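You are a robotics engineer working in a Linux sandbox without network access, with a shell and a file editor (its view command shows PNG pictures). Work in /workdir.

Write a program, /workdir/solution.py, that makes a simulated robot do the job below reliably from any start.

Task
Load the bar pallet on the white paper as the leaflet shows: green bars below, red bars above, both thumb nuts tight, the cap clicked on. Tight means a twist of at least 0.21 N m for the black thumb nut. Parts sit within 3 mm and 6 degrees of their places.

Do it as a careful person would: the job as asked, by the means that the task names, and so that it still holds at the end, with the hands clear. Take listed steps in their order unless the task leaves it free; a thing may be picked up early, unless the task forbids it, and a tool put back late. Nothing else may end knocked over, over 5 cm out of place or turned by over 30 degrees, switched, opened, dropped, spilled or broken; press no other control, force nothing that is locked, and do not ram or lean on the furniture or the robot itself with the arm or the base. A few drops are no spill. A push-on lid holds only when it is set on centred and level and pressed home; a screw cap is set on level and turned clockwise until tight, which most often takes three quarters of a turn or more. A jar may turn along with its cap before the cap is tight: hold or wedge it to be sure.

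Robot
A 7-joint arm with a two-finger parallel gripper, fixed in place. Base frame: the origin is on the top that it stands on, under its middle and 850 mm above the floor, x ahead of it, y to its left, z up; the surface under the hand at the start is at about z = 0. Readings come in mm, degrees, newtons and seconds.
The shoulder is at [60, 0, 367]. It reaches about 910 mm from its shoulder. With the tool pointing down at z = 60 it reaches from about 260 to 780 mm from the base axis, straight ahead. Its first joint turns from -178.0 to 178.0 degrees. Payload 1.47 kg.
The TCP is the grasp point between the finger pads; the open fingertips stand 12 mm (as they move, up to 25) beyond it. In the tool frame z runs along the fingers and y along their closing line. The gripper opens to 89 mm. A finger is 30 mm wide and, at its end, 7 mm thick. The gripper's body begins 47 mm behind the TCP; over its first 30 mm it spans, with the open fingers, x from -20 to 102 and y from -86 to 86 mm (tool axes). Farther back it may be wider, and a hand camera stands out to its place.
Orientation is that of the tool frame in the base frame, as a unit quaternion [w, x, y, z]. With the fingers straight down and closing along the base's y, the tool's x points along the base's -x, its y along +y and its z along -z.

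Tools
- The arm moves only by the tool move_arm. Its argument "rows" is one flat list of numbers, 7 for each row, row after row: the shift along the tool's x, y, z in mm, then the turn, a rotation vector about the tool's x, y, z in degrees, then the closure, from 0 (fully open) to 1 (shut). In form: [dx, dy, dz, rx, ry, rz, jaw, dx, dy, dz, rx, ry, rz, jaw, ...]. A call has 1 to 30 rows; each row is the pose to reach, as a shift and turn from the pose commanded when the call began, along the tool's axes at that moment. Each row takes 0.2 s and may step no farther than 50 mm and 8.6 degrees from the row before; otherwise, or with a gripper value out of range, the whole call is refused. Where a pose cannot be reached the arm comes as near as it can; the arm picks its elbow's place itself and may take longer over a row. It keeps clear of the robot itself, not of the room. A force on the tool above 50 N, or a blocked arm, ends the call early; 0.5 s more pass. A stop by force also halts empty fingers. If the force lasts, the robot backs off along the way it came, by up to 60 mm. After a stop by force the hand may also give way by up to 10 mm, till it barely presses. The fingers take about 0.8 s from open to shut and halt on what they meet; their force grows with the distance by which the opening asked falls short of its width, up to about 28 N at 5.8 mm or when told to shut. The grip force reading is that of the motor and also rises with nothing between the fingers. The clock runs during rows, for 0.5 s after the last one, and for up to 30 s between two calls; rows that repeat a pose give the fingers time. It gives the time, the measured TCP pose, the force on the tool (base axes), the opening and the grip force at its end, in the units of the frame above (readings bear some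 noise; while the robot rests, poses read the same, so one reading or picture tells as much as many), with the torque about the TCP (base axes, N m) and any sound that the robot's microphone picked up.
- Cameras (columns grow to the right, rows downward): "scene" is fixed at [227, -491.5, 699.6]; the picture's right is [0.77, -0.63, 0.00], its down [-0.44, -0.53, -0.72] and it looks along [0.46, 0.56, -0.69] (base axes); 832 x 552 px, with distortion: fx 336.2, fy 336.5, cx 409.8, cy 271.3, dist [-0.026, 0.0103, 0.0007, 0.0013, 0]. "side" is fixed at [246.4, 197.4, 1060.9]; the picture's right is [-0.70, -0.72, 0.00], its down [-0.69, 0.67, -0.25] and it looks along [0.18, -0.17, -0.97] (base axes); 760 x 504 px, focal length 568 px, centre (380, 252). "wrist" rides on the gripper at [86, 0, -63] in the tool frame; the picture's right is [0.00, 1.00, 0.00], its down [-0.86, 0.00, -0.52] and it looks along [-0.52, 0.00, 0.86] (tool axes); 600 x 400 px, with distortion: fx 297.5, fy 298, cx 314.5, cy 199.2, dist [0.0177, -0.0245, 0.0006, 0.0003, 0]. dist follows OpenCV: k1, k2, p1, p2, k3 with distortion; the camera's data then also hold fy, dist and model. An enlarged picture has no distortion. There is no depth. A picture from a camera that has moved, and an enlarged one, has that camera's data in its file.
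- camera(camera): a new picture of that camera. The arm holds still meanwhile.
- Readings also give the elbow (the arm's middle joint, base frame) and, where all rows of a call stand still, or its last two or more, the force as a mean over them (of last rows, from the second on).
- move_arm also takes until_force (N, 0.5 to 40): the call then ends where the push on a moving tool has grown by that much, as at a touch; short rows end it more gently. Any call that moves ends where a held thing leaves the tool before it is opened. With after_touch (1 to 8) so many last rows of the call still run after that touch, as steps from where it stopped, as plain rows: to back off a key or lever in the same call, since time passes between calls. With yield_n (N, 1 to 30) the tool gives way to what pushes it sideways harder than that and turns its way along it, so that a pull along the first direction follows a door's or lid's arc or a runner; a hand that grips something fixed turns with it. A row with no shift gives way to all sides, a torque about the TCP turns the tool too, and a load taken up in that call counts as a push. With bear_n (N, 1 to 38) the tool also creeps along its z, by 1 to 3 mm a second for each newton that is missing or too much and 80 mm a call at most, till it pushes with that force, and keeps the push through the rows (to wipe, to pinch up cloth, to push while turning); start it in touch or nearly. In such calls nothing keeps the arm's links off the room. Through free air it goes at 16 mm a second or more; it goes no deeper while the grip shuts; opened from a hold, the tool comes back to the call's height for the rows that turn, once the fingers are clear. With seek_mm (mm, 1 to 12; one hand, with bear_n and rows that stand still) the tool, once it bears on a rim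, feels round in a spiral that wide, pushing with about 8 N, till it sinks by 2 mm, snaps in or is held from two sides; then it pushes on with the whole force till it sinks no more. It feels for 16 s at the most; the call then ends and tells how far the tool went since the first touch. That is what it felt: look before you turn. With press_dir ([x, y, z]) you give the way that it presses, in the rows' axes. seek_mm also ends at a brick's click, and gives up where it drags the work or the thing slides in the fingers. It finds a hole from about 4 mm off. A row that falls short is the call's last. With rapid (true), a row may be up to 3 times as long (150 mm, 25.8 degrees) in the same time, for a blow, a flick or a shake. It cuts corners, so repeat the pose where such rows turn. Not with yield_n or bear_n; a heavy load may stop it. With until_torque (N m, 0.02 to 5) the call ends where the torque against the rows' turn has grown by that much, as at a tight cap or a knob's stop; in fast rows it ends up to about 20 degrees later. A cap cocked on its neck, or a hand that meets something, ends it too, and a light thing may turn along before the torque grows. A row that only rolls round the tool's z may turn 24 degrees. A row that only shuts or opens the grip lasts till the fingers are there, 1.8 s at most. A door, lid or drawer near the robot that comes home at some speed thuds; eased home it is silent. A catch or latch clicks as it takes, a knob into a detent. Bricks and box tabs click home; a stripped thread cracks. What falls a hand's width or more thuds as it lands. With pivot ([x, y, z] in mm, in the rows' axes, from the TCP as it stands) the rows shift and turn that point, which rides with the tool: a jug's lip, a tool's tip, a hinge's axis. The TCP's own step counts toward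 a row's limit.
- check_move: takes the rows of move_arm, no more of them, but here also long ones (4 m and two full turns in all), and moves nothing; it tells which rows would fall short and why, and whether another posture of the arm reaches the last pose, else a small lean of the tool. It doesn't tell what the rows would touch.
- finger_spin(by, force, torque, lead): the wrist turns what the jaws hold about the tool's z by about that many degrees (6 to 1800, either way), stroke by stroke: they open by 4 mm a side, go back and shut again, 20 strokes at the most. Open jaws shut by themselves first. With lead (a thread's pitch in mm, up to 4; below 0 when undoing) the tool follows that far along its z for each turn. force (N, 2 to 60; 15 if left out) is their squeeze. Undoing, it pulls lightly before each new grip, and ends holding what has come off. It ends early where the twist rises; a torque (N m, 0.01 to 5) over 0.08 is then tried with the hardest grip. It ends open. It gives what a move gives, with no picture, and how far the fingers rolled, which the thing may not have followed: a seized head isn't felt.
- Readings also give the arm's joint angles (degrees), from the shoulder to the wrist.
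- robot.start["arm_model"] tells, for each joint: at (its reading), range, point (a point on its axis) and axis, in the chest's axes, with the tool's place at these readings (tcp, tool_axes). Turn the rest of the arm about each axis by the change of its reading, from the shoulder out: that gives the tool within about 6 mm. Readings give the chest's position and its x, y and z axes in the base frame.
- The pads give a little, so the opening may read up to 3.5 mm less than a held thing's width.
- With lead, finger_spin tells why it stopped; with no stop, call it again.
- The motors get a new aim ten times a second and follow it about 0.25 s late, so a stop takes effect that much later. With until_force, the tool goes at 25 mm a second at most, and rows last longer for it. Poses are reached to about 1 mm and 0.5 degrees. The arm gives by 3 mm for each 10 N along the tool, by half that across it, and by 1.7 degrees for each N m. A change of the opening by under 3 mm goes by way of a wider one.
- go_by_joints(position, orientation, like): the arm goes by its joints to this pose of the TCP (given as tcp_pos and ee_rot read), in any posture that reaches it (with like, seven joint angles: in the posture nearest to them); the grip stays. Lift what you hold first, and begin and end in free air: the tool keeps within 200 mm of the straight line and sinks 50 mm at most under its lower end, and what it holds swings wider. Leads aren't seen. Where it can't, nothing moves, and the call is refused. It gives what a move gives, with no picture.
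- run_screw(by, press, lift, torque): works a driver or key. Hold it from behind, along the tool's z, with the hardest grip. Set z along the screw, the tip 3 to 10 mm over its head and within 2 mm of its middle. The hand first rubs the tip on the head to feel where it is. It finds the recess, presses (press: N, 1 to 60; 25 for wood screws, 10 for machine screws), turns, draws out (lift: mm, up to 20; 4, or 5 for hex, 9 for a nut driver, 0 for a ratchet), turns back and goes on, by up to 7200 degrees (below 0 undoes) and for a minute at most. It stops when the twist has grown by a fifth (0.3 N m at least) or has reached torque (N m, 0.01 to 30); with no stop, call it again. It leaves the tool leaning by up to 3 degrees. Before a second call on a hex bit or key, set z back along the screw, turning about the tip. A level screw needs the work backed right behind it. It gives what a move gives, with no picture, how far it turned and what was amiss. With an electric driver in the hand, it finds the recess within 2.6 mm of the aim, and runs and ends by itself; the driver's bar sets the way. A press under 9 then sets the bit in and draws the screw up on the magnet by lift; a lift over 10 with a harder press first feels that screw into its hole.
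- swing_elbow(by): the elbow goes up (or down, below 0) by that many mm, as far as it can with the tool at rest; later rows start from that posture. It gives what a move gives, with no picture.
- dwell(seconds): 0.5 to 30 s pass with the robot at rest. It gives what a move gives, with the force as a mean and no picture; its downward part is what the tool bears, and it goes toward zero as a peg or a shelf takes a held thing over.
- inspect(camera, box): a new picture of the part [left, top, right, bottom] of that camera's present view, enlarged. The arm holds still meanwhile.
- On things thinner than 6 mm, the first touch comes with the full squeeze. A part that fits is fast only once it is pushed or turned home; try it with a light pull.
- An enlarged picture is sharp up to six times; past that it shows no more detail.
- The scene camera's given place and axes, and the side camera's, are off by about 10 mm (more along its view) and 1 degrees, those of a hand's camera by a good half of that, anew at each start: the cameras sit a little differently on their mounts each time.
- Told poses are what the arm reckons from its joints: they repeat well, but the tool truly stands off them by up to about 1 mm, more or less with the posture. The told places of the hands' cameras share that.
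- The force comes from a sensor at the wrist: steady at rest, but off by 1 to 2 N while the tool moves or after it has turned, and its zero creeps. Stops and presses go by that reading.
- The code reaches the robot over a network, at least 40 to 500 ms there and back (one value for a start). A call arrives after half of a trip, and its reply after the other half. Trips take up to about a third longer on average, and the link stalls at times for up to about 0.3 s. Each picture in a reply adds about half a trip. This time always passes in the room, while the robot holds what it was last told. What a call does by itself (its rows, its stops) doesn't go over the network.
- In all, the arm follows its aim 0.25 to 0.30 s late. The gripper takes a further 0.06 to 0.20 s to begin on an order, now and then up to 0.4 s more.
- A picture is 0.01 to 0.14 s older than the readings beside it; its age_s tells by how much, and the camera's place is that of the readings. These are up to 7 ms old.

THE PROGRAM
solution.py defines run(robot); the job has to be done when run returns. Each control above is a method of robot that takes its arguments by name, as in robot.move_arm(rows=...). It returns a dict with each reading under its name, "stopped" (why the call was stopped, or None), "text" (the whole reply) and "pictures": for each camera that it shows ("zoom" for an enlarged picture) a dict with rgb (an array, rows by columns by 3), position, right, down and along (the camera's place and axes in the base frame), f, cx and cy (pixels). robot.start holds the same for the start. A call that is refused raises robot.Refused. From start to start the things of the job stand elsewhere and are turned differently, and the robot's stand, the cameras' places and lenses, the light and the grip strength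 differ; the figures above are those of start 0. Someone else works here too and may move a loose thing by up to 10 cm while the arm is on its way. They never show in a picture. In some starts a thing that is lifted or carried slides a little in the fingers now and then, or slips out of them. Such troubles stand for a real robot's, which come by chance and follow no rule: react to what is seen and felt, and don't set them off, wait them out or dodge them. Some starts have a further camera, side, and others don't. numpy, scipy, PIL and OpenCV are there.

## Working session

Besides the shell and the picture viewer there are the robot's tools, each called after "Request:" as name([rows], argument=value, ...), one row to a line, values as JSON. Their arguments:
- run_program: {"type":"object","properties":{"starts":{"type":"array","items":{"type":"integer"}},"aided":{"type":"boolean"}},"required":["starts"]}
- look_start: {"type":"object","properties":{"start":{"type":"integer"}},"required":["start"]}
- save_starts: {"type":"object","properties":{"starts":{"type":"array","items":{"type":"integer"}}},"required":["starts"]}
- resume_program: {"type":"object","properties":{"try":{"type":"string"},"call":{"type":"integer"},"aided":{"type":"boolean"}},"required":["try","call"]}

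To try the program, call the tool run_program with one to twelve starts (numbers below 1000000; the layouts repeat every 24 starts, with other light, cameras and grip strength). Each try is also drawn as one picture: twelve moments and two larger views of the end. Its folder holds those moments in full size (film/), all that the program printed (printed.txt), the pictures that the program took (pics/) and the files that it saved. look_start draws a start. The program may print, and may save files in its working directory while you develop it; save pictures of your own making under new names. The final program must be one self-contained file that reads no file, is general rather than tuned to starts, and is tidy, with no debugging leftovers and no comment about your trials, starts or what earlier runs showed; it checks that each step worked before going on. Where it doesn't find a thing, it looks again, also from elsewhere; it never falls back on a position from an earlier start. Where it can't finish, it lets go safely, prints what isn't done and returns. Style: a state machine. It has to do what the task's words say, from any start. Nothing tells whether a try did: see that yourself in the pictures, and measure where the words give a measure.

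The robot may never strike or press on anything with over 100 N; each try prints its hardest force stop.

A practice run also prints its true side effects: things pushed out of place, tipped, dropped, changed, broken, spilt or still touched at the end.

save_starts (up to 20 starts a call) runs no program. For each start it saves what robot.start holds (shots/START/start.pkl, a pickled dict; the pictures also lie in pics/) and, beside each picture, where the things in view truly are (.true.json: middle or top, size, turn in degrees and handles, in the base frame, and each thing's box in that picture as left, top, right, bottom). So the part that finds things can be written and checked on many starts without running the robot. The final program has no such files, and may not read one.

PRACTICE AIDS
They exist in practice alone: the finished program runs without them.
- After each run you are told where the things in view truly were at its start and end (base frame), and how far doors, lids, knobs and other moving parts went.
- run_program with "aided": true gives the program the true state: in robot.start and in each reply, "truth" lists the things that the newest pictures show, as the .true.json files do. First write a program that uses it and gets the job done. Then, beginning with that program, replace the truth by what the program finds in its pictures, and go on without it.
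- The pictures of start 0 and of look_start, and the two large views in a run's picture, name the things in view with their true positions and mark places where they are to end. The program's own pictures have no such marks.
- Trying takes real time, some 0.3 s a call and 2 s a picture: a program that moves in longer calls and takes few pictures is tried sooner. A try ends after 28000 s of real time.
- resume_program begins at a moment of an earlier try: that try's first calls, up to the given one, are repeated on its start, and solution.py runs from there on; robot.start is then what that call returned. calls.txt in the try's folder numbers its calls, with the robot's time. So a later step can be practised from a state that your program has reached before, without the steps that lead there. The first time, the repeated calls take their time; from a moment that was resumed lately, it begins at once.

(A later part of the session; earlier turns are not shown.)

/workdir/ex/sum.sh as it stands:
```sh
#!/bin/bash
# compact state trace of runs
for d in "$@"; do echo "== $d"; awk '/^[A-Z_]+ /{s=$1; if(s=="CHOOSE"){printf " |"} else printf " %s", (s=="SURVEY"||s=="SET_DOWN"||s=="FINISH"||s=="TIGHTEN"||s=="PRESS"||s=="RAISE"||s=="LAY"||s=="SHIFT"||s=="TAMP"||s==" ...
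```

```bash
cd /workdir; cat src/60_plan.py
```

```text
# ---------------------------------------------------------------- the work area and grasps

CRUISE = 165.0
# Per kind: width, opening to pick, opening to let go, and the height in the part at which the fingers aim.
GRIP = {"green": (25, 38, 32, 0.5), "red": (25, 38, 32, 0.5), "divider": (50, 64, 58, -3.5),
        "strap": (50, 64, 58, -3.5), "nut": (32, 45, 41, 2.5), "cap": (20, 33, 28, 3.0),
        "pallet": (16, 60, 62, 6.0)}
EDGE_DEPTH = 40.0  # how far the fingers reach over the pallet's edge
LANDING = 35.0  # the pallet's tilt when its lower edge touches down
REGRIP_COST = 7.0  # of putting a part down to grip it anew
WOUND = -80.0  # the last joint's angle from which a nut's strokes have room
PIN_RADII = (218, 197, 218, 197, 218)  # the least distance from the base's axis at which each pin can be loaded
BULK = np.array([(104, 0, -66), (-68, 0, -110), (0, 62, -70), (0, -62, -70), (44, 0, -260), (-44, 0, -260)])


class Bench:
    """What is known of the work area."""

    def __init__(self, chain):
        self.chain = chain
        self.loose, self.pallet = [], None
        self.seated = []  # (kind, pin)
        self.area = chain.shoulder[None, :2].astype(np.float32)
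        self.stations = []
        self.grounds, self.tray = [], None
        self.berth = None  # where the pallet is to be put, if it isn't to be loaded where it is
        self.home = None  # the place on the paper for a pallet that had tipped over

    def widen(self, part):
        """Count the room above a part to the area in which the hand may work."""
        self.area = cv2.convexHull(np.vstack([self.area, part.corners[:, :2]]).astype(np.float32))[:, 0]

    def beyond(self, point):
        """How far a point lies outside the area."""
        return -cv2.pointPolygonTest(self.area, (float(point[0]), float(point[1])), True)

    def open_air(self, point):
        """The nearest place in which the hand, with all that it holds, can be turned freely."""
        a, b = self.stations[0], self.stations[-1]
        way = (b - a) * (1, 1, 0)
        spine = a + way * np.clip((point - a) @ way / max(way @ way, 1.0), 0, 1)
        aside = (point - spine) * (1, 1, 0)
        point = point - aside + unit(aside) * min(np.linalg.norm(aside), 100)
        return self.chain.within(point, 290, 640)

    def seat(self, kind, pin):
        return self.pallet.pose @ seat_on_pallet(kind, pin)

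    def stack(self):
        return [Part(kind, self.seat(kind, pin)) for kind, pin in self.seated]

    def cover(self):
        return [part.corners for part in self.stack()]

    def in_stack(self, part):
        """Whether a sighting is only that of something already seated."""
        if part.kind == "pallet":
            return False
        return any(kind == part.kind and gap(self.seat(kind, pin), part.pose) < (20 if kind in ROUND else 45)
                   and (kind in ROUND or abs(self.seat(kind, pin)[:3, 0] @ part.pose[:3, 0]) > 0.98)
                   for kind, pin in self.seated)

    def way_out(self, part):
        """The shift, away from the base, that brings a part out from under the robot's plate."""
        away = heading(self.chain.bearing(part.middle))
        for distance in range(0, 160, 10):
            points = (part.points + distance * away)[:, :2]
            if not ((points > PLATE[0, :2] - 10) & (points < PLATE[1, :2] + 10)).all(1).any():
                break
        return distance * away

    def next_step(self):
        """The kind of part that the leaflet asks for next and the pins still free for it."""
        for kind, _, pins in LEAFLET:
            free = [pin for pin in pins if (kind, pin) not in self.seated]
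            if free and kind == "nut":
                # If tightening this one turns the pallet a little, the other pin swings away from the base.
                return kind, [min(free, key=lambda pin: self.chain.bearing(self.seat(kind, pin)[:3, 3]))]
            if free:
                return kind, free
        return None, []

    def obstacles(self, but=None):
        parts = [part for part in [self.pallet] + self.loose + self.stack() if part and part is not but]
        return np.vstack(STAND + [part.points for part in parts])

    def risk(self, tools, opening, points):
        """A cost for passing through tool poses; infinite where the hand doesn't fit or reach."""
        out = max(self.beyond(point) for tool in tools for point in carry(tool, BULK))
        room = min(hand_clearance(pose, opening, points) for pose in along(tools)) if out < 100 else 0
        cost = max(out - 45, 0) / 12 + max(5 - room, 0) / 2
        for tool in tools:
            joints = self.chain.posture(tool) if room > 1.2 else None
            if joints is None:
                return np.inf
            strain = (joints[3] - 172, abs(joints[4]) - 12, 6 - joints[5], abs(joints[6]) - 158)
            cost += np.maximum(strain, 0) @ (1 / 8, 1 / 25, 1 / 10, 1 / 10)
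        return cost

    def beside(self, tool):
        """A pose next to one over the pallet, from which the camera sees the pins past a held plate."""
        sides = [shifted(tool, side * self.pallet.pose[:3, 1] + 10 * UP) for side in (70, -70)]
        return min(sides, key=lambda side: (self.chain.posture(side) is None, gap(side, self.open_air(side[:3, 3]))))

    def blocked(self, kind, pin):
        """Whether a loose part of the kind lies on or over a seat."""
        to_seat = inverse(self.seat(kind, pin))
        return any((np.abs(carry(to_seat, part.points))[:, :2] < HALF[kind][:2]).all(1).any()
                   for part in self.loose if part.kind == kind)

    def placing(self, kind, held, pins, points, enough=0.3):
        """The cheapest (cost, pin, tool pose) that sets a held part on the pallet."""
        if kind in PLATES:
            points = points[points[:, 2] > self.seat(kind, pins[0])[2, 3] - 2]
        options = []
        for pin in (pin for pin in pins if not self.blocked(kind, pin)):
            for spin in range(0, 360, 30) if kind in ROUND else (0,):
                tool = self.seat(kind, pin) @ flat(0, 0, 0, spin) @ inverse(held)
                wrung = abs(wrap(self.chain.bearing(tool[:3, 3]) - yaw_of(tool)) - (WOUND if kind == "nut" else 0))
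                options.append((max(wrung - 150, 0) / 10 + wrung / (120 if kind in ROUND else 900), pin, tool))
        best = (np.inf, None, None)
        for cost, pin, tool in sorted(options, key=lambda option: option[0]):
            if cost + enough >= best[0]:
                break
            cost += self.risk([tool, hover_over(tool, kind, held)], GRIP[kind][2], points)
            if cost < best[0]:
                best = (cost, pin, tool)
        return best

    def plan(self, part, hand, barred, beat=np.inf):
        """The cheapest (cost, grasp) for a part. One that can't go straight on to a pin costs more."""
        kind, pins = part.kind, self.next_step()[1]
        points, everything = self.obstacles(part), self.obstacles()
        best = (beat, None)
        for cost, grasp in grasps(part):
            if cost + 0.2 >= best[0]:
                break
            tool = part.pose @ grasp
            hover = backed_off(tool)
            cost += 0 if alike(hover, hand, 25, 12) else 0.4
            direct = square(kind, grasp) and self.berth is None
            cost += 0 if direct else REGRIP_COST
            if (cost >= best[0] or any(alike(tool, other, 12, 7) for other in barred)
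                    or hand_lowest(tool, GRIP[kind][0])[1] < part.corners[:, 2].min() + 9):
                continue
            cost += self.risk([tool, hover], GRIP[kind][1], points)
            if cost < best[0] and direct:
                cost += min(self.placing(kind, inverse(grasp), pins, everything)[0], REGRIP_COST)
            if cost < best[0]:
                best = (cost, grasp)
        return best

    def tipped(self):
        return tilt_of(self.pallet.pose) > 30

    def propped(self):
        return PROPPED < tilt_of(self.pallet.pose) <= 30

    def leeway(self, middles, yaw):
        """By how much a pallet with its middle at these places is clear of the stand and within the hand's reach."""
        pose, middles = flat(0, 0, 0, yaw), middles[..., None, :2]
        radii = np.linalg.norm(middles + carry(pose, PINS)[:, :2] - self.chain.shoulder[:2], axis=-1)
        bulk = [(x, y, 0) for x in np.linspace(-96, 96, 13) for y in (-53, 53)]
        bulk += [(x, y, 0) for x in (-140, -120, 120, 140) for y in range(-8, 37, 11)]  # the hand at the end pins
        if self.tipped():
            landing = hinged(self.edge_side(), LANDING) @ self.edge_side()
            bulk += [(x, y, 0) for x in (-113, 113) for y in range(-42, 43, 14)]
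            bulk += list(carry(landing, np.add(PINS, 20 * UP)))
        bulk = middles + carry(pose, bulk)[:, :2]
        outside = np.linalg.norm(np.maximum(np.maximum(PLATE[0, :2] - bulk, bulk - PLATE[1, :2]), 0), axis=-1)
        return np.min([(radii - PIN_RADII).min(-1), 690 - radii.max(-1), 4 * outside.min(-1) - 16], 0)

    def ground_costs(self, grid, doubt):
        """For a grid of points on the table: what it costs to cover each, and whether a loose part lies there."""
        room, sight, white = np.stack([ground.at(grid) for ground in self.grounds], 1)
        free, seen = room > 5, (sight > 9).any(0)
        white, count = (cv2.GaussianBlur(layer.sum(0, dtype=float), (0, 0), 6) for layer in (white * free, free))
        white = white / np.maximum(count, 1e-9)
        near = np.linalg.norm(grid - grid.mean((0, 1)), axis=2) < 150
        grey = np.clip(np.percentile(white[near], 80) - white, 0, 0.3)
        cost, taken = ~free.any(0) * np.where(seen, 1 / 8, doubt) + grey / 300, np.zeros(grey.shape)

        def hull(points):
            return cv2.convexHull(((points - grid[0, 0])[:, :2] / 4).round().astype(np.int32))

        for part in self.loose:
            cv2.fillConvexPoly(taken, hull(part.corners), 1)
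            if part.kind not in ROUND and part.corners[:, 2].min() > 2.5:  # it lies on a tray or a board
                cv2.polylines(cost, [hull(part.corners)], True, 1 / 8, 7)
        if self.propped():
            under = carry(self.pallet.pose, skin((-113, -65, 0), (113, 65, 0), 8))
            cv2.fillConvexPoly(cost, hull(under[under[:, 2] > np.percentile(under[:, 2], 85)]), 1 / 8)
        if self.tray is not None:
            cost += ramp(np.abs(carry(inverse(self.tray), grid)).max(2) - TRAY_HALF, 10, -2) ** 2
        return cost, taken

    def berths(self, near, farthest, at_once=False):
        """Poses in which the pallet can be loaded, best first: on free, white ground and near a pose.

        Unless it is to go there at once, loose parts may lie there and it must have room to spare.
        """
        grid = ground_grid(near[:2, 3], farthest + 160)
        doubt, clearing, spare = (1 / 600, 99, -2) if at_once else (1 / 3000, 0.8, 8)
        layers, inner, core = self.ground_costs(grid, doubt), np.s_[40:-40, 40:-40], np.s_[farthest // 4:-farthest // 4]
        away, options = np.linalg.norm((grid - near[:3, 3])[inner][..., :2], axis=2), []
        for change in range(-180, 180, 6):
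            yaw = yaw_of(near) + change
            footprint = (np.abs(carry(inverse(flat(*near[:2, 3], 0, yaw)), grid[core, core])) < (120, 73, 1)).all(2)
            cost, taken = (cv2.filter2D(layer, -1, footprint.astype(float))[inner] for layer in layers)
            cost += clearing * (taken > 0.5) + (away + 2 * abs(change)) / (120 if self.tipped() else 40)
            cost[away > farthest] = 99
            short = 8 - self.leeway(grid[inner][cost < 18], yaw)
            cost[cost < 18] += np.where(short > 8 - spare, 99, np.maximum(short, 0) / 5)
            best = (cost < 18) & (cost <= cv2.erode(cost, np.ones((7, 7))))
            options += [(value, flat(*middle, yaw)) for value, middle in zip(cost[best], grid[inner][best])]
        return [pose for _, pose in sorted(options, key=lambda option: option[0])]

    def lying_at(self, pose, margin):
        """The loose parts within a margin of the room that the pallet takes at a pose."""
        half = np.add(HALF["pallet"][:2], margin)
        return [part for part in self.loose if (np.abs(carry(inverse(pose), part.points)[:, :2]) < half).all(1).any()]

    def raising(self):
        """Tool poses that take the tipped pallet by its upper edge, stand it on the lower one and lift it."""
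        pose = self.pallet.pose @ self.edge_side()
        over, points = tilt_of(pose) - 90, self.obstacles()
        best = (np.inf, None)
        for lean, spin in itertools.product(np.linspace(over, 0, 9), (0, 180)):
            way = [hinged(pose, -over * share, PALLET_TOP) @ at_edge((over - lean) * (1 - share), spin)
                   for share in np.linspace(0, 1, 11)]
            way.append(hand_down(self.chain.within(way[-1][:3, 3] * (1, 1, 0) + 230 * UP, 280, 600), yaw_of(way[-1])))
            cost = (over - lean) / 12 + self.risk([way[0] @ frame((0, 0, -70)), way[0]], GRIP["pallet"][1], points)
            cost += self.risk([way[5], way[-2], way[-1]], GRIP["pallet"][0], self.obstacles(self.pallet))
            if cost < best[0]:
                best = (cost, way)
        return best[1]

    def edge_side(self):
        """The turn of the pallet's frame that brings the tipped pallet's upper edge to its -y side."""
        return flat(0, 0, 0, 180 * (self.pallet.pose[2, 1] > 0.3))

    def edge_grip(self, spin):
        """The tipped pallet's pose in a hand that holds its upper edge."""
        return inverse(self.edge_side() @ at_edge(0, spin))

    def laying(self, berth, held):
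        """Tool poses that lay the pallet on a berth: above it, with the lower edge down, and slid out from under it.

        The lower finger stays shallow as it slides out, or it would push the pallet and the paper away.
        """
        base = berth @ self.edge_side()
        tool, outward = hinged(base, LANDING) @ self.edge_side() @ inverse(held), -base[:3, 1]
        return shifted(tool, 35 * outward + 42 * UP), tool, shifted(tool, 52 * outward - 9 * UP)

    def can_lay(self, berth, held, but=()):
        points = np.vstack(STAND + [part.points for part in self.loose if part not in but])
        return self.risk(self.laying(berth, held), GRIP["pallet"][2], points) < 6

    def over_pin(self, tool):
        return frame(self.chain.within(tool[:3, 3] + 90 * UP, 235, 680), tool[:3, :3])

    def pin_grip(self, berth):
        """In the pallet's frame, a tool pose at the middle pin that has room both here and on a berth, or None."""
        x, y, _ = PINS[2]
        tips = max([55.0] + [part.corners[:, 2].max() - self.pallet.middle[2] + 3 for part in self.stack()])
        points = np.vstack(STAND + [part.points for part in self.loose])
        grips = [hand_down((x, y, tips + tip_reach(10)), yaw) for yaw in (0, 180)]
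        costs = [self.risk([self.over_pin(self.pallet.pose @ grip), self.pallet.pose @ grip, berth @ grip], 36, points)
                 for grip in grips]
        return grips[np.argmin(costs)] if min(costs) < np.inf else None

    def find_berth(self):
        """Where the pallet has to be put before it is loaded; None if it can stay."""
        pose = self.pallet.pose
        if self.tipped():
            self.home = next((berth for berth in self.berths(pose, 160) for spin in (0, 180)
                              if self.can_lay(berth, self.edge_grip(spin), self.lying_at(berth, 14))), None)
            return self.home
        leeway = self.leeway(self.pallet.middle, yaw_of(pose))
        if self.seated:
            if leeway > -4 or self.next_step()[0] in ROUND:
                return None
        elif self.home is not None and gap(self.home, pose) > 50:
            pose = self.home
        elif leeway > 2 and not self.propped():
            return None
        return next((berth for berth in self.berths(pose, 120)[:20] if self.pin_grip(berth) is not None), None)

    def resting_places(self, kind, held, grounds):
        """Tool poses that put a held part down on free ground in easy reach, best first."""
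        points, rest = self.obstacles(), put_down(kind, held)
        if self.berth is not None:
            points = np.vstack([points, carry(self.berth, skin((-135, -100, 0), (135, 100, 0), 10))])
        length, width, _ = HALF[kind]
        spine = np.outer(np.linspace(-1, 1, 9), (length - width, 0, 0))
        options = []
        for radius, bearing in itertools.product(range(270, 660, 20), range(-120, 121, 3)):
            spot = self.chain.shoulder + radius * heading(bearing)
            out = max(self.beyond(spot), 0)
            for spin in range(0, 360, 45) if out < 70 else ():
                pose = flat(spot[0], spot[1], 0, bearing + spin)
                room = np.max([ground.at(carry(pose, spine))[0] for ground in grounds], 0).min() - width
                if room > 6 + out / 2:
                    options.append((max(35 - room, 0) / 6 + abs(radius - 430) / 80 + out / 25, pose))
        places = []
        for cost, pose in sorted(options, key=lambda option: option[0])[:600]:
            nearest = (np.abs(carry(inverse(pose), points))[:, :2] - (length, width)).max(1).min()
            if nearest > 16 and len(places) < 40:
                cost += self.risk([pose @ rest, backed_off(pose @ rest)], GRIP[kind][1], points)
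                places += [(cost, pose @ rest)] * bool(cost < np.inf)
        return [tool for _, tool in sorted(places, key=lambda place: place[0])]


def put_down(kind, held):
    """The tool pose that rests a held part on the origin, as nearly upright as the hand can lean."""
    axis, opening = held[:3, 2], GRIP[kind][1]
    for lean in np.arange(min(180 - tilt_of(held), 50), -4, -4):
        tool = hand_down((0, 0, 0), 0) @ frame(rotation=turn(lean * unit(np.cross(axis, -UP))))
        part = Part(kind, tool @ held)
        tips, body = hand_lowest(tool, opening)
        lowest = min(part.corners[:, 2].min(), tips)
        if body > lowest + 9:
            break
    return inverse(flat(*part.middle[:2], lowest, 0 if kind in ROUND else yaw_of(part.pose))) @ tool


def hinged(pose, tilt, level=0.0):
    """The pallet turned about the long edge on its +y side, at a level above its underside."""
    return pose @ frame((0, 65, level), turn((-tilt, 0, 0))) @ frame((0, -65, -level))


def at_edge(askew, spin):
    """In the pallet's frame, the tool that grips its -y edge with the fingers at an angle to it."""
    width = GRIP["pallet"][0]
    return (frame((0, -65, 0), turn((askew - 90, 0, 0)))
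            @ flat(0, 0.4 * askew - width / 2, EDGE_DEPTH - tip_reach(width), spin))


def along(tools, spacing=14):
    """Poses on the straight ways between tool poses."""
    poses = [tools[0]]
    for a, b in zip(tools, tools[1:]):
        count = int(np.linalg.norm(b[:3, 3] - a[:3, 3]) / spacing) + 1
        poses += [shifted(a, (b[:3, 3] - a[:3, 3]) * k / count) for k in range(1, count + 1)]
    return poses


def backed_off(tool):
    """A tool pose drawn back along the fingers up to the cruising height."""
    return tool @ frame((0, 0, min((CRUISE - tool[2, 3]) / tool[2, 2], -60)))


def hover_over(tool, kind, held):
    """A tool pose raised till the held part is clear above the pins."""
    lowest = Part(kind, tool @ held).corners[:, 2].min()
    return shifted(tool, UP * (PINS[0][2] + (30 if kind in ROUND else 16) - lowest))


def square(kind, grasp):
    """Whether a part held like this can be put on a pin without a new grip.

    A bar that is held far from its hole jams on the pin.
    """
    lean, pads = 180 - tilt_of(grasp), carry(grasp, (0, 0, 19))
    if kind in BARS and abs(pads[0] - BAR_HOLE) > 28:
        return False
    return abs(grasp[2, 1]) < 0.07 and lean < (3.5 if kind in ROUND else 32)


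@functools.lru_cache(maxsize=None)
def ways_to_grip(kind):
    """Tool poses in the part's frame, and what each costs wherever the part lies."""
    width, opening, _, tip = GRIP[kind]
    if kind in BARS:
        options = itertools.product((0, 180), (0, 8, -8, 16, -16, 24, -24, 34, -34), (0, 10, -10, 18, -18),
                                    (14, 24, 4, 34, -6, -22, -36))
    elif kind in PLATES:
        options = itertools.product((0, 180), (0, 7, -7, 14, -14, 21, -21, 28, -28), (0, 10, -10), range(-40, 41, 10))
    else:
        options = itertools.product(range(0, 360, 15), range(-180, 180, 10), (0,), (0,))
    poses, costs = [], []
    for spin, pitch, roll, offset in options:
        rotation = hand_down((0, 0, 0), spin)[:3, :3] @ turn((0, pitch, 0)) @ turn((roll, 0, 0))
        sag = 15 * abs(rotation[2, 0]) + (opening / 2 + 7) * abs(rotation[2, 1]) * (kind in BARS)
        height = tip if kind in ROUND else max(tip, sag - (8 if kind in BARS else 5))
        poses.append(frame((offset, 0, height), rotation) @ frame((0, 0, -tip_reach(width))))
        costs.append(abs(pitch) / (6 if kind in ROUND else 16) + abs(roll) / 3
                     + abs(offset - (BAR_HOLE if kind in BARS else 0)) / 14)
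    return np.array(poses), np.array(costs)


def grasps(part):
    """(cost, tool pose in the part's frame), cheapest first, with the fingertips above what the part lies on."""
    width, opening = GRIP[part.kind][:2]
    poses, costs = ways_to_grip(part.kind)
    level = np.degrees(np.arctan2(part.pose[2, 1], part.pose[2, 0])) if part.kind in ROUND else 0
    tools = part.pose @ flat(0, 0, 0, level) @ poses
    slope, roll, down = np.abs(tools[:, 2, 0]), np.abs(tools[:, 2, 1]), np.clip(-tools[:, 2, 2], 1e-3, 1)
    room = tools[:, 2] @ (0, 0, tip_reach(width), 1) - (opening / 2 + 7) * roll - part.corners[:, 2].min()
    lean = np.degrees(np.arccos(down))
    if part.kind in ROUND:
        # A leaning finger takes the part with its lower corner.
        aside = np.clip(15 - (room - 1.5 - 4 * down) / np.maximum(slope, 1e-3), 0, 10)
        depth = np.minimum(4, (room - 1.5 - (15 - aside) * slope) / down)
        tools[:, :3, 3] += (aside * np.sign(tools[:, 2, 0]))[:, None] * tools[:, :3, 0]
        tools[:, :3, 3] += depth[:, None] * tools[:, :3, 2]
        costs, fits = costs + (lean / 42) ** 2 + aside / 12 + (4 - depth) / 4, (lean < 56) & (depth > 0.3)
    else:
        short = np.maximum(15 * slope - room + (-1.5 if part.kind in PLATES else 1), 0)
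        tools[:, 2, 3] += short
        costs, fits = costs + lean / 16 + short, (lean < 48) & (short < (2.5 if part.kind in PLATES else 5))
    costs = costs + 8 * roll
    return [(costs[k], inverse(part.pose) @ tools[k]) for k in np.argsort(costs) if fits[k]]
```

```bash
cd /workdir; cat ex/mkres.py; cat ex/debug.py; cat src/00_head.py src/10_geometry.py; bash ex/sum.sh runs/029_start99 runs/029_start101
```

```text
import sys,pickle,base64
run,n,state=sys.argv[1:4]; stop=int(sys.argv[4]) if len(sys.argv)>4 else 99
S=pickle.load(open(f'/workdir/runs/{run}/state{n}.pkl','rb')) if n!='-' else None
st=pickle.load(open(f"/workdir/shots/{int(run.split('start')[1])%24}/start.pkl",'rb'))
open('/workdir/tmp/resume.py','w').write(f'''
import base64 as _b64
_S=_pk.loads(_b64.b64decode({base64.b64encode(pickle.dumps(S))!r}))
_MODEL={dict(arm_model=st['arm_model'],**{'chest position':list(st['chest position'])})!r}
def _resume(self):
    b=self.bench
    if _S:
      self.arm.mount[:]=_S['mount']
      for k,v in _S['bench'].items():
        if k=='loose': b.loose=[Part(a,p) for a,p,s in v]
        elif k=='pallet': b.pallet=Part(v[0],v[1])
        else: setattr(b,k,v)
    self.arm.set_opening(self.arm.opening)
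    if not _S: self.arm.grip(FULL_OPENING)
    state=State.{state}
    while state is not State.END:
        self.tries[state]+=1
        if self.tries[state]>(6 if state is State.SURVEY else 20) or len(b.seated)>={stop}: state=State.FINISH
        state=getattr(self,'on_'+state.name.lower())()
Job.run=_resume
Arm.fixed_views=lambda s:[View(s.robot.camera(camera='scene')['pictures']['scene'])]
_chain=Chain.__init__
Chain.__init__=lambda s,st:_chain(s,st if 'arm_model' in st else _MODEL)
''')

# ---- development log (not part of the final program)
import pickle as _pk, time as _time
np.set_printoptions(suppress=True,precision=1,linewidth=200)
_LOG=open('log.txt','w'); _N=[0]; _VIEWS=[]
def L(*a): print(' '.join(map(str,a)).replace('np.float64',''),file=_LOG,flush=True)
def P6(T): return np.r_[T[:3,3],turn_of(T)].round(1)
def PD(T): return '%s y%.1f t%.1f'%(T[:3,3].round(1),yaw_of(T),min(tilt_of(T),180-tilt_of(T)))
class _Spy:
    def __init__(s,r): s.r=r; s.start=r.start; s.Refused=r.Refused; s.pic=0
    def __getattr__(s,n):
        f=getattr(s.r,n)
        def g(**k):
            try: r=f(**k)
            except s.r.Refused as e: L('   #',_N[0],n,'REFUSED',str(e)[:150]); raise
            _N[0]+=1
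            if n in('camera','inspect'): L('   #%d'%_N[0],n,k); return r
            if n=='check_move':
                if 'every row' not in r['text']: L('   #%d'%_N[0],'check',r['text'][:200])
                return r
            if n=='dwell': return r
            if n=='move_arm' and len(k['rows'])==210 and len(k)==1: k=dict(k,wig=1)
            kk={a:b for a,b in k.items() if a not in('rows','position','orientation','like','press_dir')}
            extra={a:b for a,b in r.items() if not a.startswith('stopped') and a not in('stopped','text','t','tcp_pos','ee_rot','force','torque','opening','grip_force','joint angles','elbow','chest position','chest axes','pictures','truth','stops so far','mean force',"joints allow a turn about the tool's z of")}
            L('   #%d %.0fs'%(_N[0],r['t']),n[:6],np.array(r['tcp_pos']),'F',np.array(r['force']),'o',r['opening'],kk or '',np.array(r['joint angles']).round().astype(int) if n in('go_by_joints','finger_spin') else '',('STOP '+r['stopped'].replace('the force on the tool changed by as much as was asked; the commanded pose now lies on the ro','touch')[:70]) if r['stopped'] else '',extra or '')
            return r
        return g
def _wrap(name):
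    full='on_'+name if name.upper() in State.__members__ else name
    f=getattr(Job,full)
    def g(self,*a,**k):
        if name.upper() in State.__members__: L(name.upper(),self.target.kind if self.target else '')
        t=_time.process_time(); r=f(self,*a,**k)
        b=self.bench
        if name=='survey':
            L('  mount',P6(self.arm.mount).tolist(),'pallet',b.pallet and (PD(b.pallet.pose),round(b.pallet.share,2),round(b.pallet.score)))
            for p in b.loose: L('   ',p.kind,PD(p.pose),round(p.share,2),round(p.agreed,2))
        if name in('choose','approach') and r in(State.APPROACH,State.PICK) and self.target and self.grasp is not None: L('  target',self.target.kind,PD(self.target.pose),round(self.target.share,2),'tool',PD(self.target.pose@self.grasp),'cpu %.1f'%(_time.process_time()-t))
        if name in('choose','lay') and b.berth is not None: L('  berth',PD(b.berth),'pallet',PD(b.pallet.pose),'cpu %.1f'%(_time.process_time()-t))
        if name=='see_held' and r: L('  held',P6(self.held@hand_down((0,0,0),0 if self.held[0,0]>0 else 180)) if self.target.kind not in ROUND else (self.held[:3,3].round(1),self.held[:3,2].round(3).tolist()),round(r.share,2))
        if name=='see_pallet': L('  pallet',r,PD(b.pallet.pose),round(b.pallet.share,2))
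        if name=='align' and r is State.INSERT: L('  pin',self.pin,'goal',PD(self.goal))
        if name=='see_on_pin': L('  on pin',r and round(r.middle[2]-b.seat(self.target.kind,self.pin)[2,3],1),r and (round(r.share,2),carry(inverse(b.seat(self.target.kind,self.pin)),r.middle)[:2].round(1).tolist()))
        if name=='check':
            _pk.dump(dict(mount=self.arm.mount,bench={k:[(p.kind,p.pose,p.share) for p in v] if k=='loose' else (v.kind,v.pose,v.share) if k=='pallet' else v for k,v in vars(b).items() if k not in('chain','grounds')}),open('state%d.pkl'%_N[0],'wb'))
        return r
    setattr(Job,full,g)
for _n in [s.name.lower() for s in State if s.name!='END']+['see_held','see_pallet','see_on_pin']: _wrap(_n)
_look=Arm.look
def _look2(self,box=None):
    v=_look(self,box); _VIEWS.append((_N[0],v.tool,v.opening,v.mount.copy())); _pk.dump(_VIEWS,open('views.pkl','wb')); return v
Arm.look=_look2
_run=run
def run(robot):
    try: _run(_Spy(robot))
    except Exception:
        import traceback; L(traceback.format_exc()); raise
"""Load the bar pallet as its leaflet shows.

Five green bars, the yellow divider, five red bars and the white strap go on to the pallet's pins; then both
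thumb nuts are turned tight and the cap is clicked on to the middle pin. Everything is found in the hand camera's
pictures, by fitting the parts' shapes to edges. `Job`, at the end of this file, is the state machine.
Lengths are in millimetres, angles in degrees, and poses are 4 x 4 matrices in the base frame.
"""

import collections
import enum
import functools
import itertools
import re

import cv2
import numpy as np
from scipy.spatial.transform import Rotation

# ---------------------------------------------------------------- geometry

UP = np.array([0.0, 0.0, 1.0])


def unit(v):
    return v / np.maximum(np.linalg.norm(v, axis=-1, keepdims=True), 1e-9)


def turn(degrees):
    """Rotation matrix of a rotation vector in degrees."""
    return cv2.Rodrigues(np.radians(np.asarray(degrees, float)))[0]


def turn_of(rotation):
    return Rotation.from_matrix(rotation[:3, :3]).as_rotvec(degrees=True)


def frame(position=(0, 0, 0), rotation=None):
    pose = np.eye(4)
    pose[:3, 3] = position
    if rotation is not None:
        pose[:3, :3] = rotation
    return pose


def flat(x, y, z, yaw):
    """Pose of a thing that lies level."""
    return frame((x, y, z), turn((0, 0, yaw)))


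def hand_down(position, yaw):
    """Tool pose with the fingers down and the camera side towards `yaw`."""
    return frame(position, turn((0, 0, yaw)) @ np.diag([1.0, -1.0, -1.0]))


def inverse(pose):
    return frame(-pose[:3, :3].T @ pose[:3, 3], pose[:3, :3].T)


def carry(pose, points):
    return np.asarray(points, float) @ pose[:3, :3].T + pose[:3, 3]


def shifted(pose, shift):
    return frame(pose[:3, 3] + shift, pose[:3, :3])


def yaw_of(pose):
    return np.degrees(np.arctan2(pose[1, 0], pose[0, 0]))


def tilt_of(pose):
    return np.degrees(np.arccos(np.clip(pose[2, 2], -1, 1)))


def wrap(degrees):
    return (degrees + 180) % 360 - 180


def gap(a, b):
    """Distance seen from above between two points or poses."""
    a, b = (np.asarray(v)[:2, 3] if np.shape(v) == (4, 4) else np.asarray(v)[:2] for v in (a, b))
    return float(np.linalg.norm(a - b))


def alike(a, b, millimetres, degrees):
    change = inverse(a) @ b
    return np.linalg.norm(change[:3, 3]) < millimetres and np.linalg.norm(turn_of(change)) < degrees


def heading(yaw):
    return np.array([np.cos(np.radians(yaw)), np.sin(np.radians(yaw)), 0.0])


def block(low, high, bevel=0.0):
    """Corners of a box with bevelled edges."""
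    middle, half = (np.add(low, high) / 2, np.subtract(high, low) / 2)
    signs = np.array(list(itertools.product((-1, 1), repeat=3)))
    if not bevel:
        return middle + signs * half
    return np.vstack([middle + signs * (half - bevel * (1 - axis)) for axis in np.eye(3)])


def drum(x, y, levels, sides=24):
    """Corners of an upright solid of revolution; levels are (radius, height)."""
    angle = np.arange(sides) * 2 * np.pi / sides
    return np.vstack([np.c_[x + r * np.cos(angle), y + r * np.sin(angle), np.full(sides, z)]
                      for r, z in levels])

== runs/029_start99
 SURVEY |g .(-0.4) |g .(0.0) |g AP PI AL SET_DOWN |g .(-1.0) |g AP PI AL SET_DOWN |g .(1.4) |g AP PI AL SET_DOWN |g ~(-1.8) |d .(0.8) |r .(-0.6) |r .(-0.2) |r .(-0.6) |r .(0.1) | SURVEY |r ~(-0.7) |s .(-0.0) |n AP PI AL IN TIGHTEN(8.5)(4.2)(1.8)!50N!50N(-0.2)!R(-0.5) CH(-0.8) |n AP PI AL IN TIGHTEN(8.5)(3.6)(-0.6) CH(-0.9) | SURVEY |c AP PI AL!RR AL!RR AL!RR SET_DOWN!RR SET_DOWN!RR SET_DOWN!RR SET_DOWN!RR SET_DOWN!RR SET_DOWN!RR SET_DOWN!RR SET_DOWN!RR SET_DOWN!RR SET_DOWN!RR SET_DOWN!RR SET_DOWN!RR SET_DOWN!RR SET_DOWN!RR SET_DOWN!RR SET_DOWN!RR SET_DOWN!RR SET_DOWN!RR SET_DOWN!RR SET_DOWN!RR SET_DOWN!RR SET_DOWN!RR SET_DOWN!RR SET_DOWN!RR FINISH SET_DOWN!RR
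== runs/029_start101
 SURVEY |g .(0.0) |g .(-0.3) |g ~(0.2) |g .(0.9) |g AP PI AL SET_DOWN |g AP PI AL IN~~~~ AL AL IN AL IN AL IN AL IN AL SET_DOWN |g .(0.0) |d .(1.0) |r AP PI AP |r .(-0.8) |r .(-0.6) |r .(-0.3) |r .(-0.5) |r AP PI AL SURVEY |r AP PI AL AL IN CH(-0.1) |s .(3.9) |n AP PI AL IN TIGHTEN(9.1)(4.7)(0.8) CH(0.5) |n AP PI AL IN TIGHTEN(8.8)(4.5)(0.8) CH(0.7) |c AP PI AL IN PRESS CH(1.8) | FINISH
```

```bash
cd /workdir; grep -n "" runs/029_start101/log.txt | sed -n '/INSERT green/,$p' | awk '/INSERT green/{c++} c>=5 && c<=8' | cut -c1-190 | head -70
```

```text
214:INSERT green
215:   #157 318s move_a [521.1 234.  133.5] F [-0.1  0.4 -1.8] o 24.8    
216:   #158 320s move_a [522.3 234.1 112.5] F [ 0.6 -0.3  0.1] o 24.8 {'until_force': 7}  STOP stopped in row 6: touchw's line, as far along as the tool got 
217:   #159 327s move_a [522.4 234.3 112.5] F [ 1.2 -1.3  4.8] o 24.8 {'wig': 1}   
218:   #160 328s move_a [521.7 233.5 112.6] F [ 2.6 -0.9 -0.4] o 24.8    
219:   #161 330s move_a [519.6 233.3 108.7] F [-1.1  1.  -6.3] o 24.8 {'until_force': 11}  STOP stopped in row 3: touchw's line, as far along as the tool got 
220:   #162 337s move_a [520.5 234.  109.9] F [-2.4 -0.7 -0.1] o 24.8 {'wig': 1}   
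221:   #163 338s move_a [520.4 234.2 103.2] F [ 0.1  1.5 -8.2] o 24.8 {'until_force': 11}  STOP stopped in row 4: touchw's line, as far along as the tool got 
222:   #164 345s move_a [521.1 234.2 104.5] F [-2.5 -0.5  0.1] o 24.8 {'wig': 1}   
223:   #165 346s move_a [520.5 234.4 102.6] F [-1.1  0.7 -4.7] o 24.8 {'until_force': 11}  STOP stopped in row 3: touchw's line, as far along as the tool got 
224:   #166 353s move_a [520.8 234.5 102.3] F [-2.5 -0.5  0.4] o 24.8 {'wig': 1}   
225:   #167 355s move_a [520.9 234.7 101.2] F [-1.2  0.8 -4. ] o 24.8 {'until_force': 11}  STOP stopped in row 3: touchw's line, as far along as the tool got 
226:   #168 356s move_a [521.2 234.2 104.2] F [-1.4  2.  -6.2] o 24.8    
227:   #169 358s move_a [521.9 233.9 148.8] F [ 0.4  0.2 -1.7] o 24.8 {'until_force': 9}   
228:ALIGN green
229:   #170 359s move_a [521.7 233.8 148.3] F [ 0.1  0.1 -1.8] o 24.8    
230:   #172 camera {'camera': 'wrist'}
231:  held [13.8 -0.5 24.7  0.3 -3.2 -0. ] 1.0
232:  pallet True [472.1 167.   -0.1] y44.8 t0.1 0.86
233:ALIGN green
234:   #173 363s move_a [519.9 234.7 147.6] F [-0.1 -0.3 -1.5] o 24.8    
235:   #175 camera {'camera': 'wrist'}
236:  held [13.8 -0.6 24.8  0.3 -3.2 -0.1] 1.0
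237:  pallet True [472.4 167.   -0.1] y44.7 t0.1 0.89
238:  pin 4 goal [519.5 235.2  48.5] y-45.3 t3.3
239:INSERT green
240:   #176 366s move_a [519.8 235.5 137.3] F [-0.1 -0.1 -1.7] o 24.8    
241:   #177 370s move_a [519.8 235.2  58.5] F [ 0.  -0.1 -1.6] o 24.8 {'until_force': 7}   
242:   #178 372s move_a [520.  235.4  48.6] F [-0.7 -0.1  1.8] o 24.8 {'until_force': 7}   
243:   #179 373s move_a [519.7 234.7  50.6] F [ 0.   0.1 -1.7] o 24.8    
244:   #180 378s move_a [519.8 235.1 148.7] F [-0.2  0.2 -1.5] o 24.8 {'until_force': 9}   
245:ALIGN green
246:   #181 379s move_a [519.6 235.  148.5] F [-0.1  0.  -1.5] o 24.8    
247:   #183 camera {'camera': 'wrist'}
248:  held [13.9 -0.7 24.9  0.3 -3.2 -0. ] 1.0
249:  pallet True [472.3 167.   -0.1] y44.8 t0.1 0.89
250:  pin 4 goal [519.3 235.2  48.6] y-45.3 t3.3
251:INSERT green
252:   #184 382s move_a [519.7 235.3 137.2] F [-0.1  0.1 -1.6] o 24.8    
253:   #185 386s move_a [519.7 235.3  58.2] F [-0.2  0.1 -1.8] o 24.8 {'until_force': 7}   
254:   #186 389s move_a [519.7 235.3  48.5] F [0.7 0.3 0.2] o 24.8 {'until_force': 7}   
255:   #187 390s move_a [519.3 234.8  50.5] F [ 0.  -0.1 -1.8] o 24.8    
256:   #188 394s move_a [519.  235.  148.6] F [-0.2 -0.2 -1.8] o 24.8 {'until_force': 9}   
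257:ALIGN green
258:   #189 396s move_a [519.1 235.1 148.5] F [ 0.2  0.2 -1.6] o 24.8    
259:   #191 camera {'camera': 'wrist'}
260:  held [14.  -0.7 24.9  0.3 -3.2 -0. ] 0.99
261:  pallet True [472.4 167.   -0.1] y44.8 t0.2 0.87
262:  pin 4 goal [519.2 235.3  48.6] y-45.3 t3.3
263:INSERT green
264:   #192 399s move_a [519.2 235.  136.7] F [-0.1 -0.1 -1.5] o 24.8    
265:   #193 403s move_a [519.6 235.7  58.1] F [-0.1  0.2 -1.5] o 24.8 {'until_force': 7}   
266:   #194 405s move_a [519.8 235.5  48.5] F [-0.4 -0.4  1.1] o 24.8 {'until_force': 7}   
267:   #195 406s move_a [519.2 235.1  50.6] F [ 0.2 -0.3 -1.9] o 24.8    
268:   #196 411s move_a [519.3 235.4 148.5] F [-0.2  0.2 -1.8] o 24.8 {'until_force': 9}   
269:ALIGN green
270:   #197 412s move_a [519.3 235.4 148.3] F [-0.1  0.2 -1.5] o 24.8    
271:   #199 camera {'camera': 'wrist'}
272:  held [13.9 -0.5 24.8  0.2 -3.2 -0.1] 1.0
273:  pallet True [472.3 167.   -0.1] y44.9 t0.2 0.85
274:  pin 4 goal [519.3 235.4  48.5] y-45.2 t3.3
```

```bash
cd /workdir; grep -n "" runs/029_start99/log.txt | sed -n '/TIGHTEN/,$p' | cut -c1-220 | head -60; grep -n "PICK cap" -A22 runs/029_start99/log.txt | cut -c1-220
```

```text
546:TIGHTEN nut
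547:   #408 621s move_a [199.7 173.3 117.6] F [ 0.1 -0.3 -0.2] o 44.8    
548:   #409 622s move_a [199.7 173.3 117.5] F [-0.1  0.  -0.1] o 44.8    
549:   #410 623s move_a [199.7 173.3 117.5] F [-0.1  0.1 -0.2] o 44.8    
550:   #411 624s move_a [200.2 173.5 142.5] F [0.2 0.2 0.2] o 44.8    
551:   #412 625s go_by_ [200.5 173.  142.3] F [ 0.8 -0.5 -0.4] o 44.8  [ 43 -27  12 178  11  29 -87]  
552:   #414 camera {'camera': 'wrist'}
553:  pallet True [216.1 254.4  -0.9] y88.5 t0.2 0.9
554:   #415 inspect {'camera': 'wrist', 'box': [193, 153, 443, 320]}
555:  on pin 8.5 ((0.99), [-0.3, 0.4])
556:   #416 628s move_a [200.6 173.  114.7] F [0.  0.2 0.3] o 44.8 {'until_force': 7}   
557:   #417 690s finger [200.1 172.6 110.4] F [-0.3  0.5 -0.3] o 47.6 {'by': 1500, 'torque': 0.2, 'force': 9, 'lead': 1.5} [ 44 -15   9 178   8  18  -4]  {'fingers rolled': 980.0, 'strokes': 6}
558:   #418 691s move_a [200.1 172.5 110.3] F [-0.3  0.5 -0.1] o 44.8    
559:   #419 692s move_a [200.1 172.8 110.3] F [-0.2 -0.1 -0.1] o 44.8    
560:   #420 693s move_a [200.  172.7 110.2] F [-0.5 -0.4  0.1] o 44.8    
561:   #421 694s move_a [199.2 172.2 135.5] F [-0.1  0.2  0.2] o 44.8    
562:   #422 695s go_by_ [200.2 173.2 138.6] F [-0.5  0.  -0.3] o 44.8  [ 40 -26  17 178  16  28 -90]  
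563:   #424 camera {'camera': 'wrist'}
564:  pallet True [215.7 254.3  -0.9] y88.6 t0.2 0.95
565:   #425 inspect {'camera': 'wrist', 'box': [193, 154, 443, 321]}
566:  on pin 4.2 ((0.99), [-0.2, 0.5])
567:   #426 698s move_a [200.1 173.1 110.4] F [-0.1  0.3  0.8] o 44.8 {'until_force': 7}   
568:   #427 758s finger [200.  172.  107.3] F [0.2 0.2 0.3] o 47.2 {'by': 1399, 'torque': 0.2, 'force': 9, 'lead': 1.5} [ 40 -14  17 178  14  16 -38]  {'fingers rolled': 590.0, 'strokes': 7}
569:   #428 759s move_a [200.  172.  107.2] F [0.1 0.  0.5] o 45.2    
570:   #429 760s move_a [200.1 172.1 107.2] F [0.3 0.1 0.1] o 45.2    
571:   #430 761s move_a [200.  172.1 107.1] F [-0.1  0.2  0.2] o 45.2    
572:   #431 762s move_a [199.  171.6 132.7] F [0.2 0.3 0.4] o 45.2    
573:   #432 763s go_by_ [199.8 172.7 135.6] F [0.  0.2 0.5] o 45.2  [ 39 -26  19 178  18  27 -91]  
574:   #434 camera {'camera': 'wrist'}
575:  pallet True [216.  254.4  -0.8] y88.6 t0.2 0.94
576:   #435 inspect {'camera': 'wrist', 'box': [194, 155, 445, 322]}
577:  on pin 1.8 ((0.93), [-0.0, 0.7])
578:   #436 766s move_a [199.8 173.4 107.8] F [ 0.  -0.2 -0.1] o 45.2 {'until_force': 7}   
579:   #437 829s finger [192.3 171.5 103.8] F [ 1.3  0.1 -5.8] o 30.4 {'by': 836, 'torque': 0.2, 'force': 9, 'lead': 1.5} [ 46 -13  10 179   9  14 -71] STOP the force on the tool passed its limit at 50 N (the readings ar
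580:   #438 830s move_a [192.9 172.1 102.7] F [-0.1 -0.4 -0.3] o 44.4   STOP stopped in row 1: the force on the tool passed its limit at 50 N (the  
581:   #439 831s move_a [192.5 171.6 102.7] F [ 0.2 -0.2  0.1] o 45.2    
582:   #440 832s move_a [192.5 171.7 102.7] F [-0.1  0.  -0.1] o 45.2    
583:   #441 833s move_a [192.1 171.1 128. ] F [-0.1 -0.2  0. ] o 45.2    
584:   #442 834s go_by_ [200.2 173.4 133.7] F [-0.4 -0.4  0. ] o 45.2  [ 39 -25  19 178  18  26 -91]  
585:   #444 camera {'camera': 'wrist'}
586:  pallet True [208.5 252.7  -0.8] y88.6 t0.3 0.98
587:   #445 inspect {'camera': 'wrist', 'box': [174, 147, 428, 316]}
588:  on pin -0.2 ((0.96), [-0.0, 0.4])
589:   #446 840s move_a [192.6 170.9 106.3] F [0.1 0.1 0. ] o 45.2 {'until_force': 7}   
590:   #447 861s finger [192.4 170.8 106.6] F [0.  0.3 0.1] o 48.0 {'by': 400, 'torque': 0.2, 'force': 9, 'lead': 1.5} [  50  -15    4  180    4   15 -134] STOP the twist at the wrist rose to the torque asked for {'finge
591:   #448 873s finger [189.7 168.5 105.8] F [0.  0.6 0.5] o 46.8 {'by': 8, 'torque': 0.37} [  50  -15    5  180    5   15 -129] STOP the twist at the wrist rose to the torque asked for {'fingers rolled': 0.0, 'strokes'
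592:   #449 874s move_a [189.7 168.5 105.7] F [0.1 0.4 0.6] o 44.8    
593:   #450 875s move_a [189.7 168.3 105.6] F [0.1 0.4 0.5] o 44.8    
594:   #451 876s move_a [189.7 168.2 105.4] F [ 0.2  0.4 -0.3] o 44.8    
595:   #452 877s move_a [189.6 168.3 131.1] F [ 0.3  0.5 -0.2] o 44.8    
596:   # 452 go_by_joints REFUSED it found no way there; nothing moved
597:   #453 878s move_a [192.8 171.1 134.2] F [0.  0.1 0.2] o 44.8    
598:   #455 camera {'camera': 'wrist'}
599:  pallet True [212.5 248.1  -0.8] y82.0 t0.3 0.64
600:   #456 inspect {'camera': 'wrist', 'box': [180, 149, 431, 317]}
601:  on pin -0.5 ((0.96), [-0.4, 0.5])
602:CHECK nut
603:   #457 882s move_a [193.1 171.1 165.2] F [0.1 0.2 0. ] o 44.8    
604:   #459 camera {'camera': 'wrist'}
605:  pallet True [212.  248.1  -0.8] y82.2 t0.3 0.54
715:PICK cap
716-   #554 1165s move_a [378.   49.6  77.4] F [ 0.5 -0.3  0.2] o 32.8    
717-   #556 1167s move_a [394.8  48.9  38.9] F [ 0.   0.2 -0.1] o 32.8 {'until_force': 7}   
718-   #557 1168s move_a [394.9  48.8  39. ] F [0.1 0.3 0.2] o 19.6    
719-   #558 1170s move_a [382.8  49.2  66.6] F [ 0.2  0.3 -0.6] o 19.6    
720-   #559 1171s move_a [338.6  49.8 165.2] F [ 0.3  0.5 -0.4] o 19.6    
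721-ALIGN cap
722-   # 559 go_by_joints REFUSED it found no way there; nothing moved
723-   # 559 go_by_joints REFUSED it found no way there; nothing moved
724-   # 559 go_by_joints REFUSED it found no way there; nothing moved
725-   # 559 go_by_joints REFUSED it found no way there; nothing moved
726-   #560 1172s move_a [364.9  54.2 185. ] F [ 0.7  0.2 -0.2] o 19.6    
727-   # 560 go_by_joints REFUSED it found no way there; nothing moved
728-   # 560 go_by_joints REFUSED it found no way there; nothing moved
729-   # 560 go_by_joints REFUSED it found no way there; nothing moved
730-   # 560 go_by_joints REFUSED it found no way there; nothing moved
731-ALIGN cap
732-   # 560 go_by_joints REFUSED it found no way there; nothing moved
733-   # 560 go_by_joints REFUSED it found no way there; nothing moved
734-   # 560 go_by_joints REFUSED it found no way there; nothing moved
735-   # 560 go_by_joints REFUSED it found no way there; nothing moved
736-ALIGN cap
737-   # 560 go_by_joints REFUSED it found no way there; nothing moved
```

```bash
cd /workdir; cat > tmp/radii.py <<'E'
import glob,re,numpy as np
rows=[]
for d in sorted(glob.glob('runs/02[5-9]_start*')):
    try: t=open(d+'/log.txt').read()
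    except: continue
    n=int(d.split('start')[1])
    r=[];j=[]
    for m in re.finditer(r'finger \[\s*([-\d.]+)\s+([-\d.]+)\s+([-\d.]+)\s*\].*?\} \[([^\]]*)\]',t):
        r.append(np.hypot(float(m[1])-60,float(m[2]))); j.append(int(m[4].split()[3]))
    if r: rows.append((min(r),max(j),n%24,d,'SHIFT' in t,t.count('passed its limit'),len(r)))
for x in sorted(rows)[:26]: print('%.0f'%x[0],x[1:])
E
python3 tmp/radii.py
```

```text
213 (180, 3, 'runs/029_start99', False, 2, 11)
224 (178, 18, 'runs/028_start90', False, 0, 8)
224 (178, 1, 'runs/028_start97', True, 0, 9)
225 (178, 15, 'runs/027_start87', False, 0, 7)
225 (177, 12, 'runs/027_start84', True, 0, 9)
225 (178, 14, 'runs/027_start86', True, 0, 9)
226 (178, 21, 'runs/028_start93', False, 0, 7)
227 (177, 12, 'runs/029_start108', True, 1, 12)
228 (178, 14, 'runs/029_start110', True, 0, 7)
237 (176, 8, 'runs/029_start104', False, 0, 13)
242 (175, 21, 'runs/027_start69', False, 0, 18)
245 (174, 8, 'runs/028_start80', False, 1, 10)
246 (174, 21, 'runs/028_start69', False, 1, 10)
248 (173, 8, 'runs/027_start80', False, 0, 7)
248 (173, 16, 'runs/028_start88', False, 0, 9)
261 (171, 6, 'runs/027_start78', True, 0, 6)
266 (170, 6, 'runs/029_start102', True, 0, 6)
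267 (170, 16, 'runs/027_start88', False, 0, 5)
303 (163, 2, 'runs/028_start98', False, 0, 8)
305 (163, 17, 'runs/027_start89', False, 0, 7)
309 (162, 7, 'runs/029_start103', False, 0, 11)
362 (151, 0, 'runs/028_start96', False, 0, 10)
362 (151, 11, 'runs/029_start107', False, 0, 8)
363 (151, 5, 'runs/029_start101', False, 0, 7)
363 (150, 11, 'runs/027_start83', False, 0, 6)
364 (151, 19, 'runs/028_start91', False, 0, 8)
```

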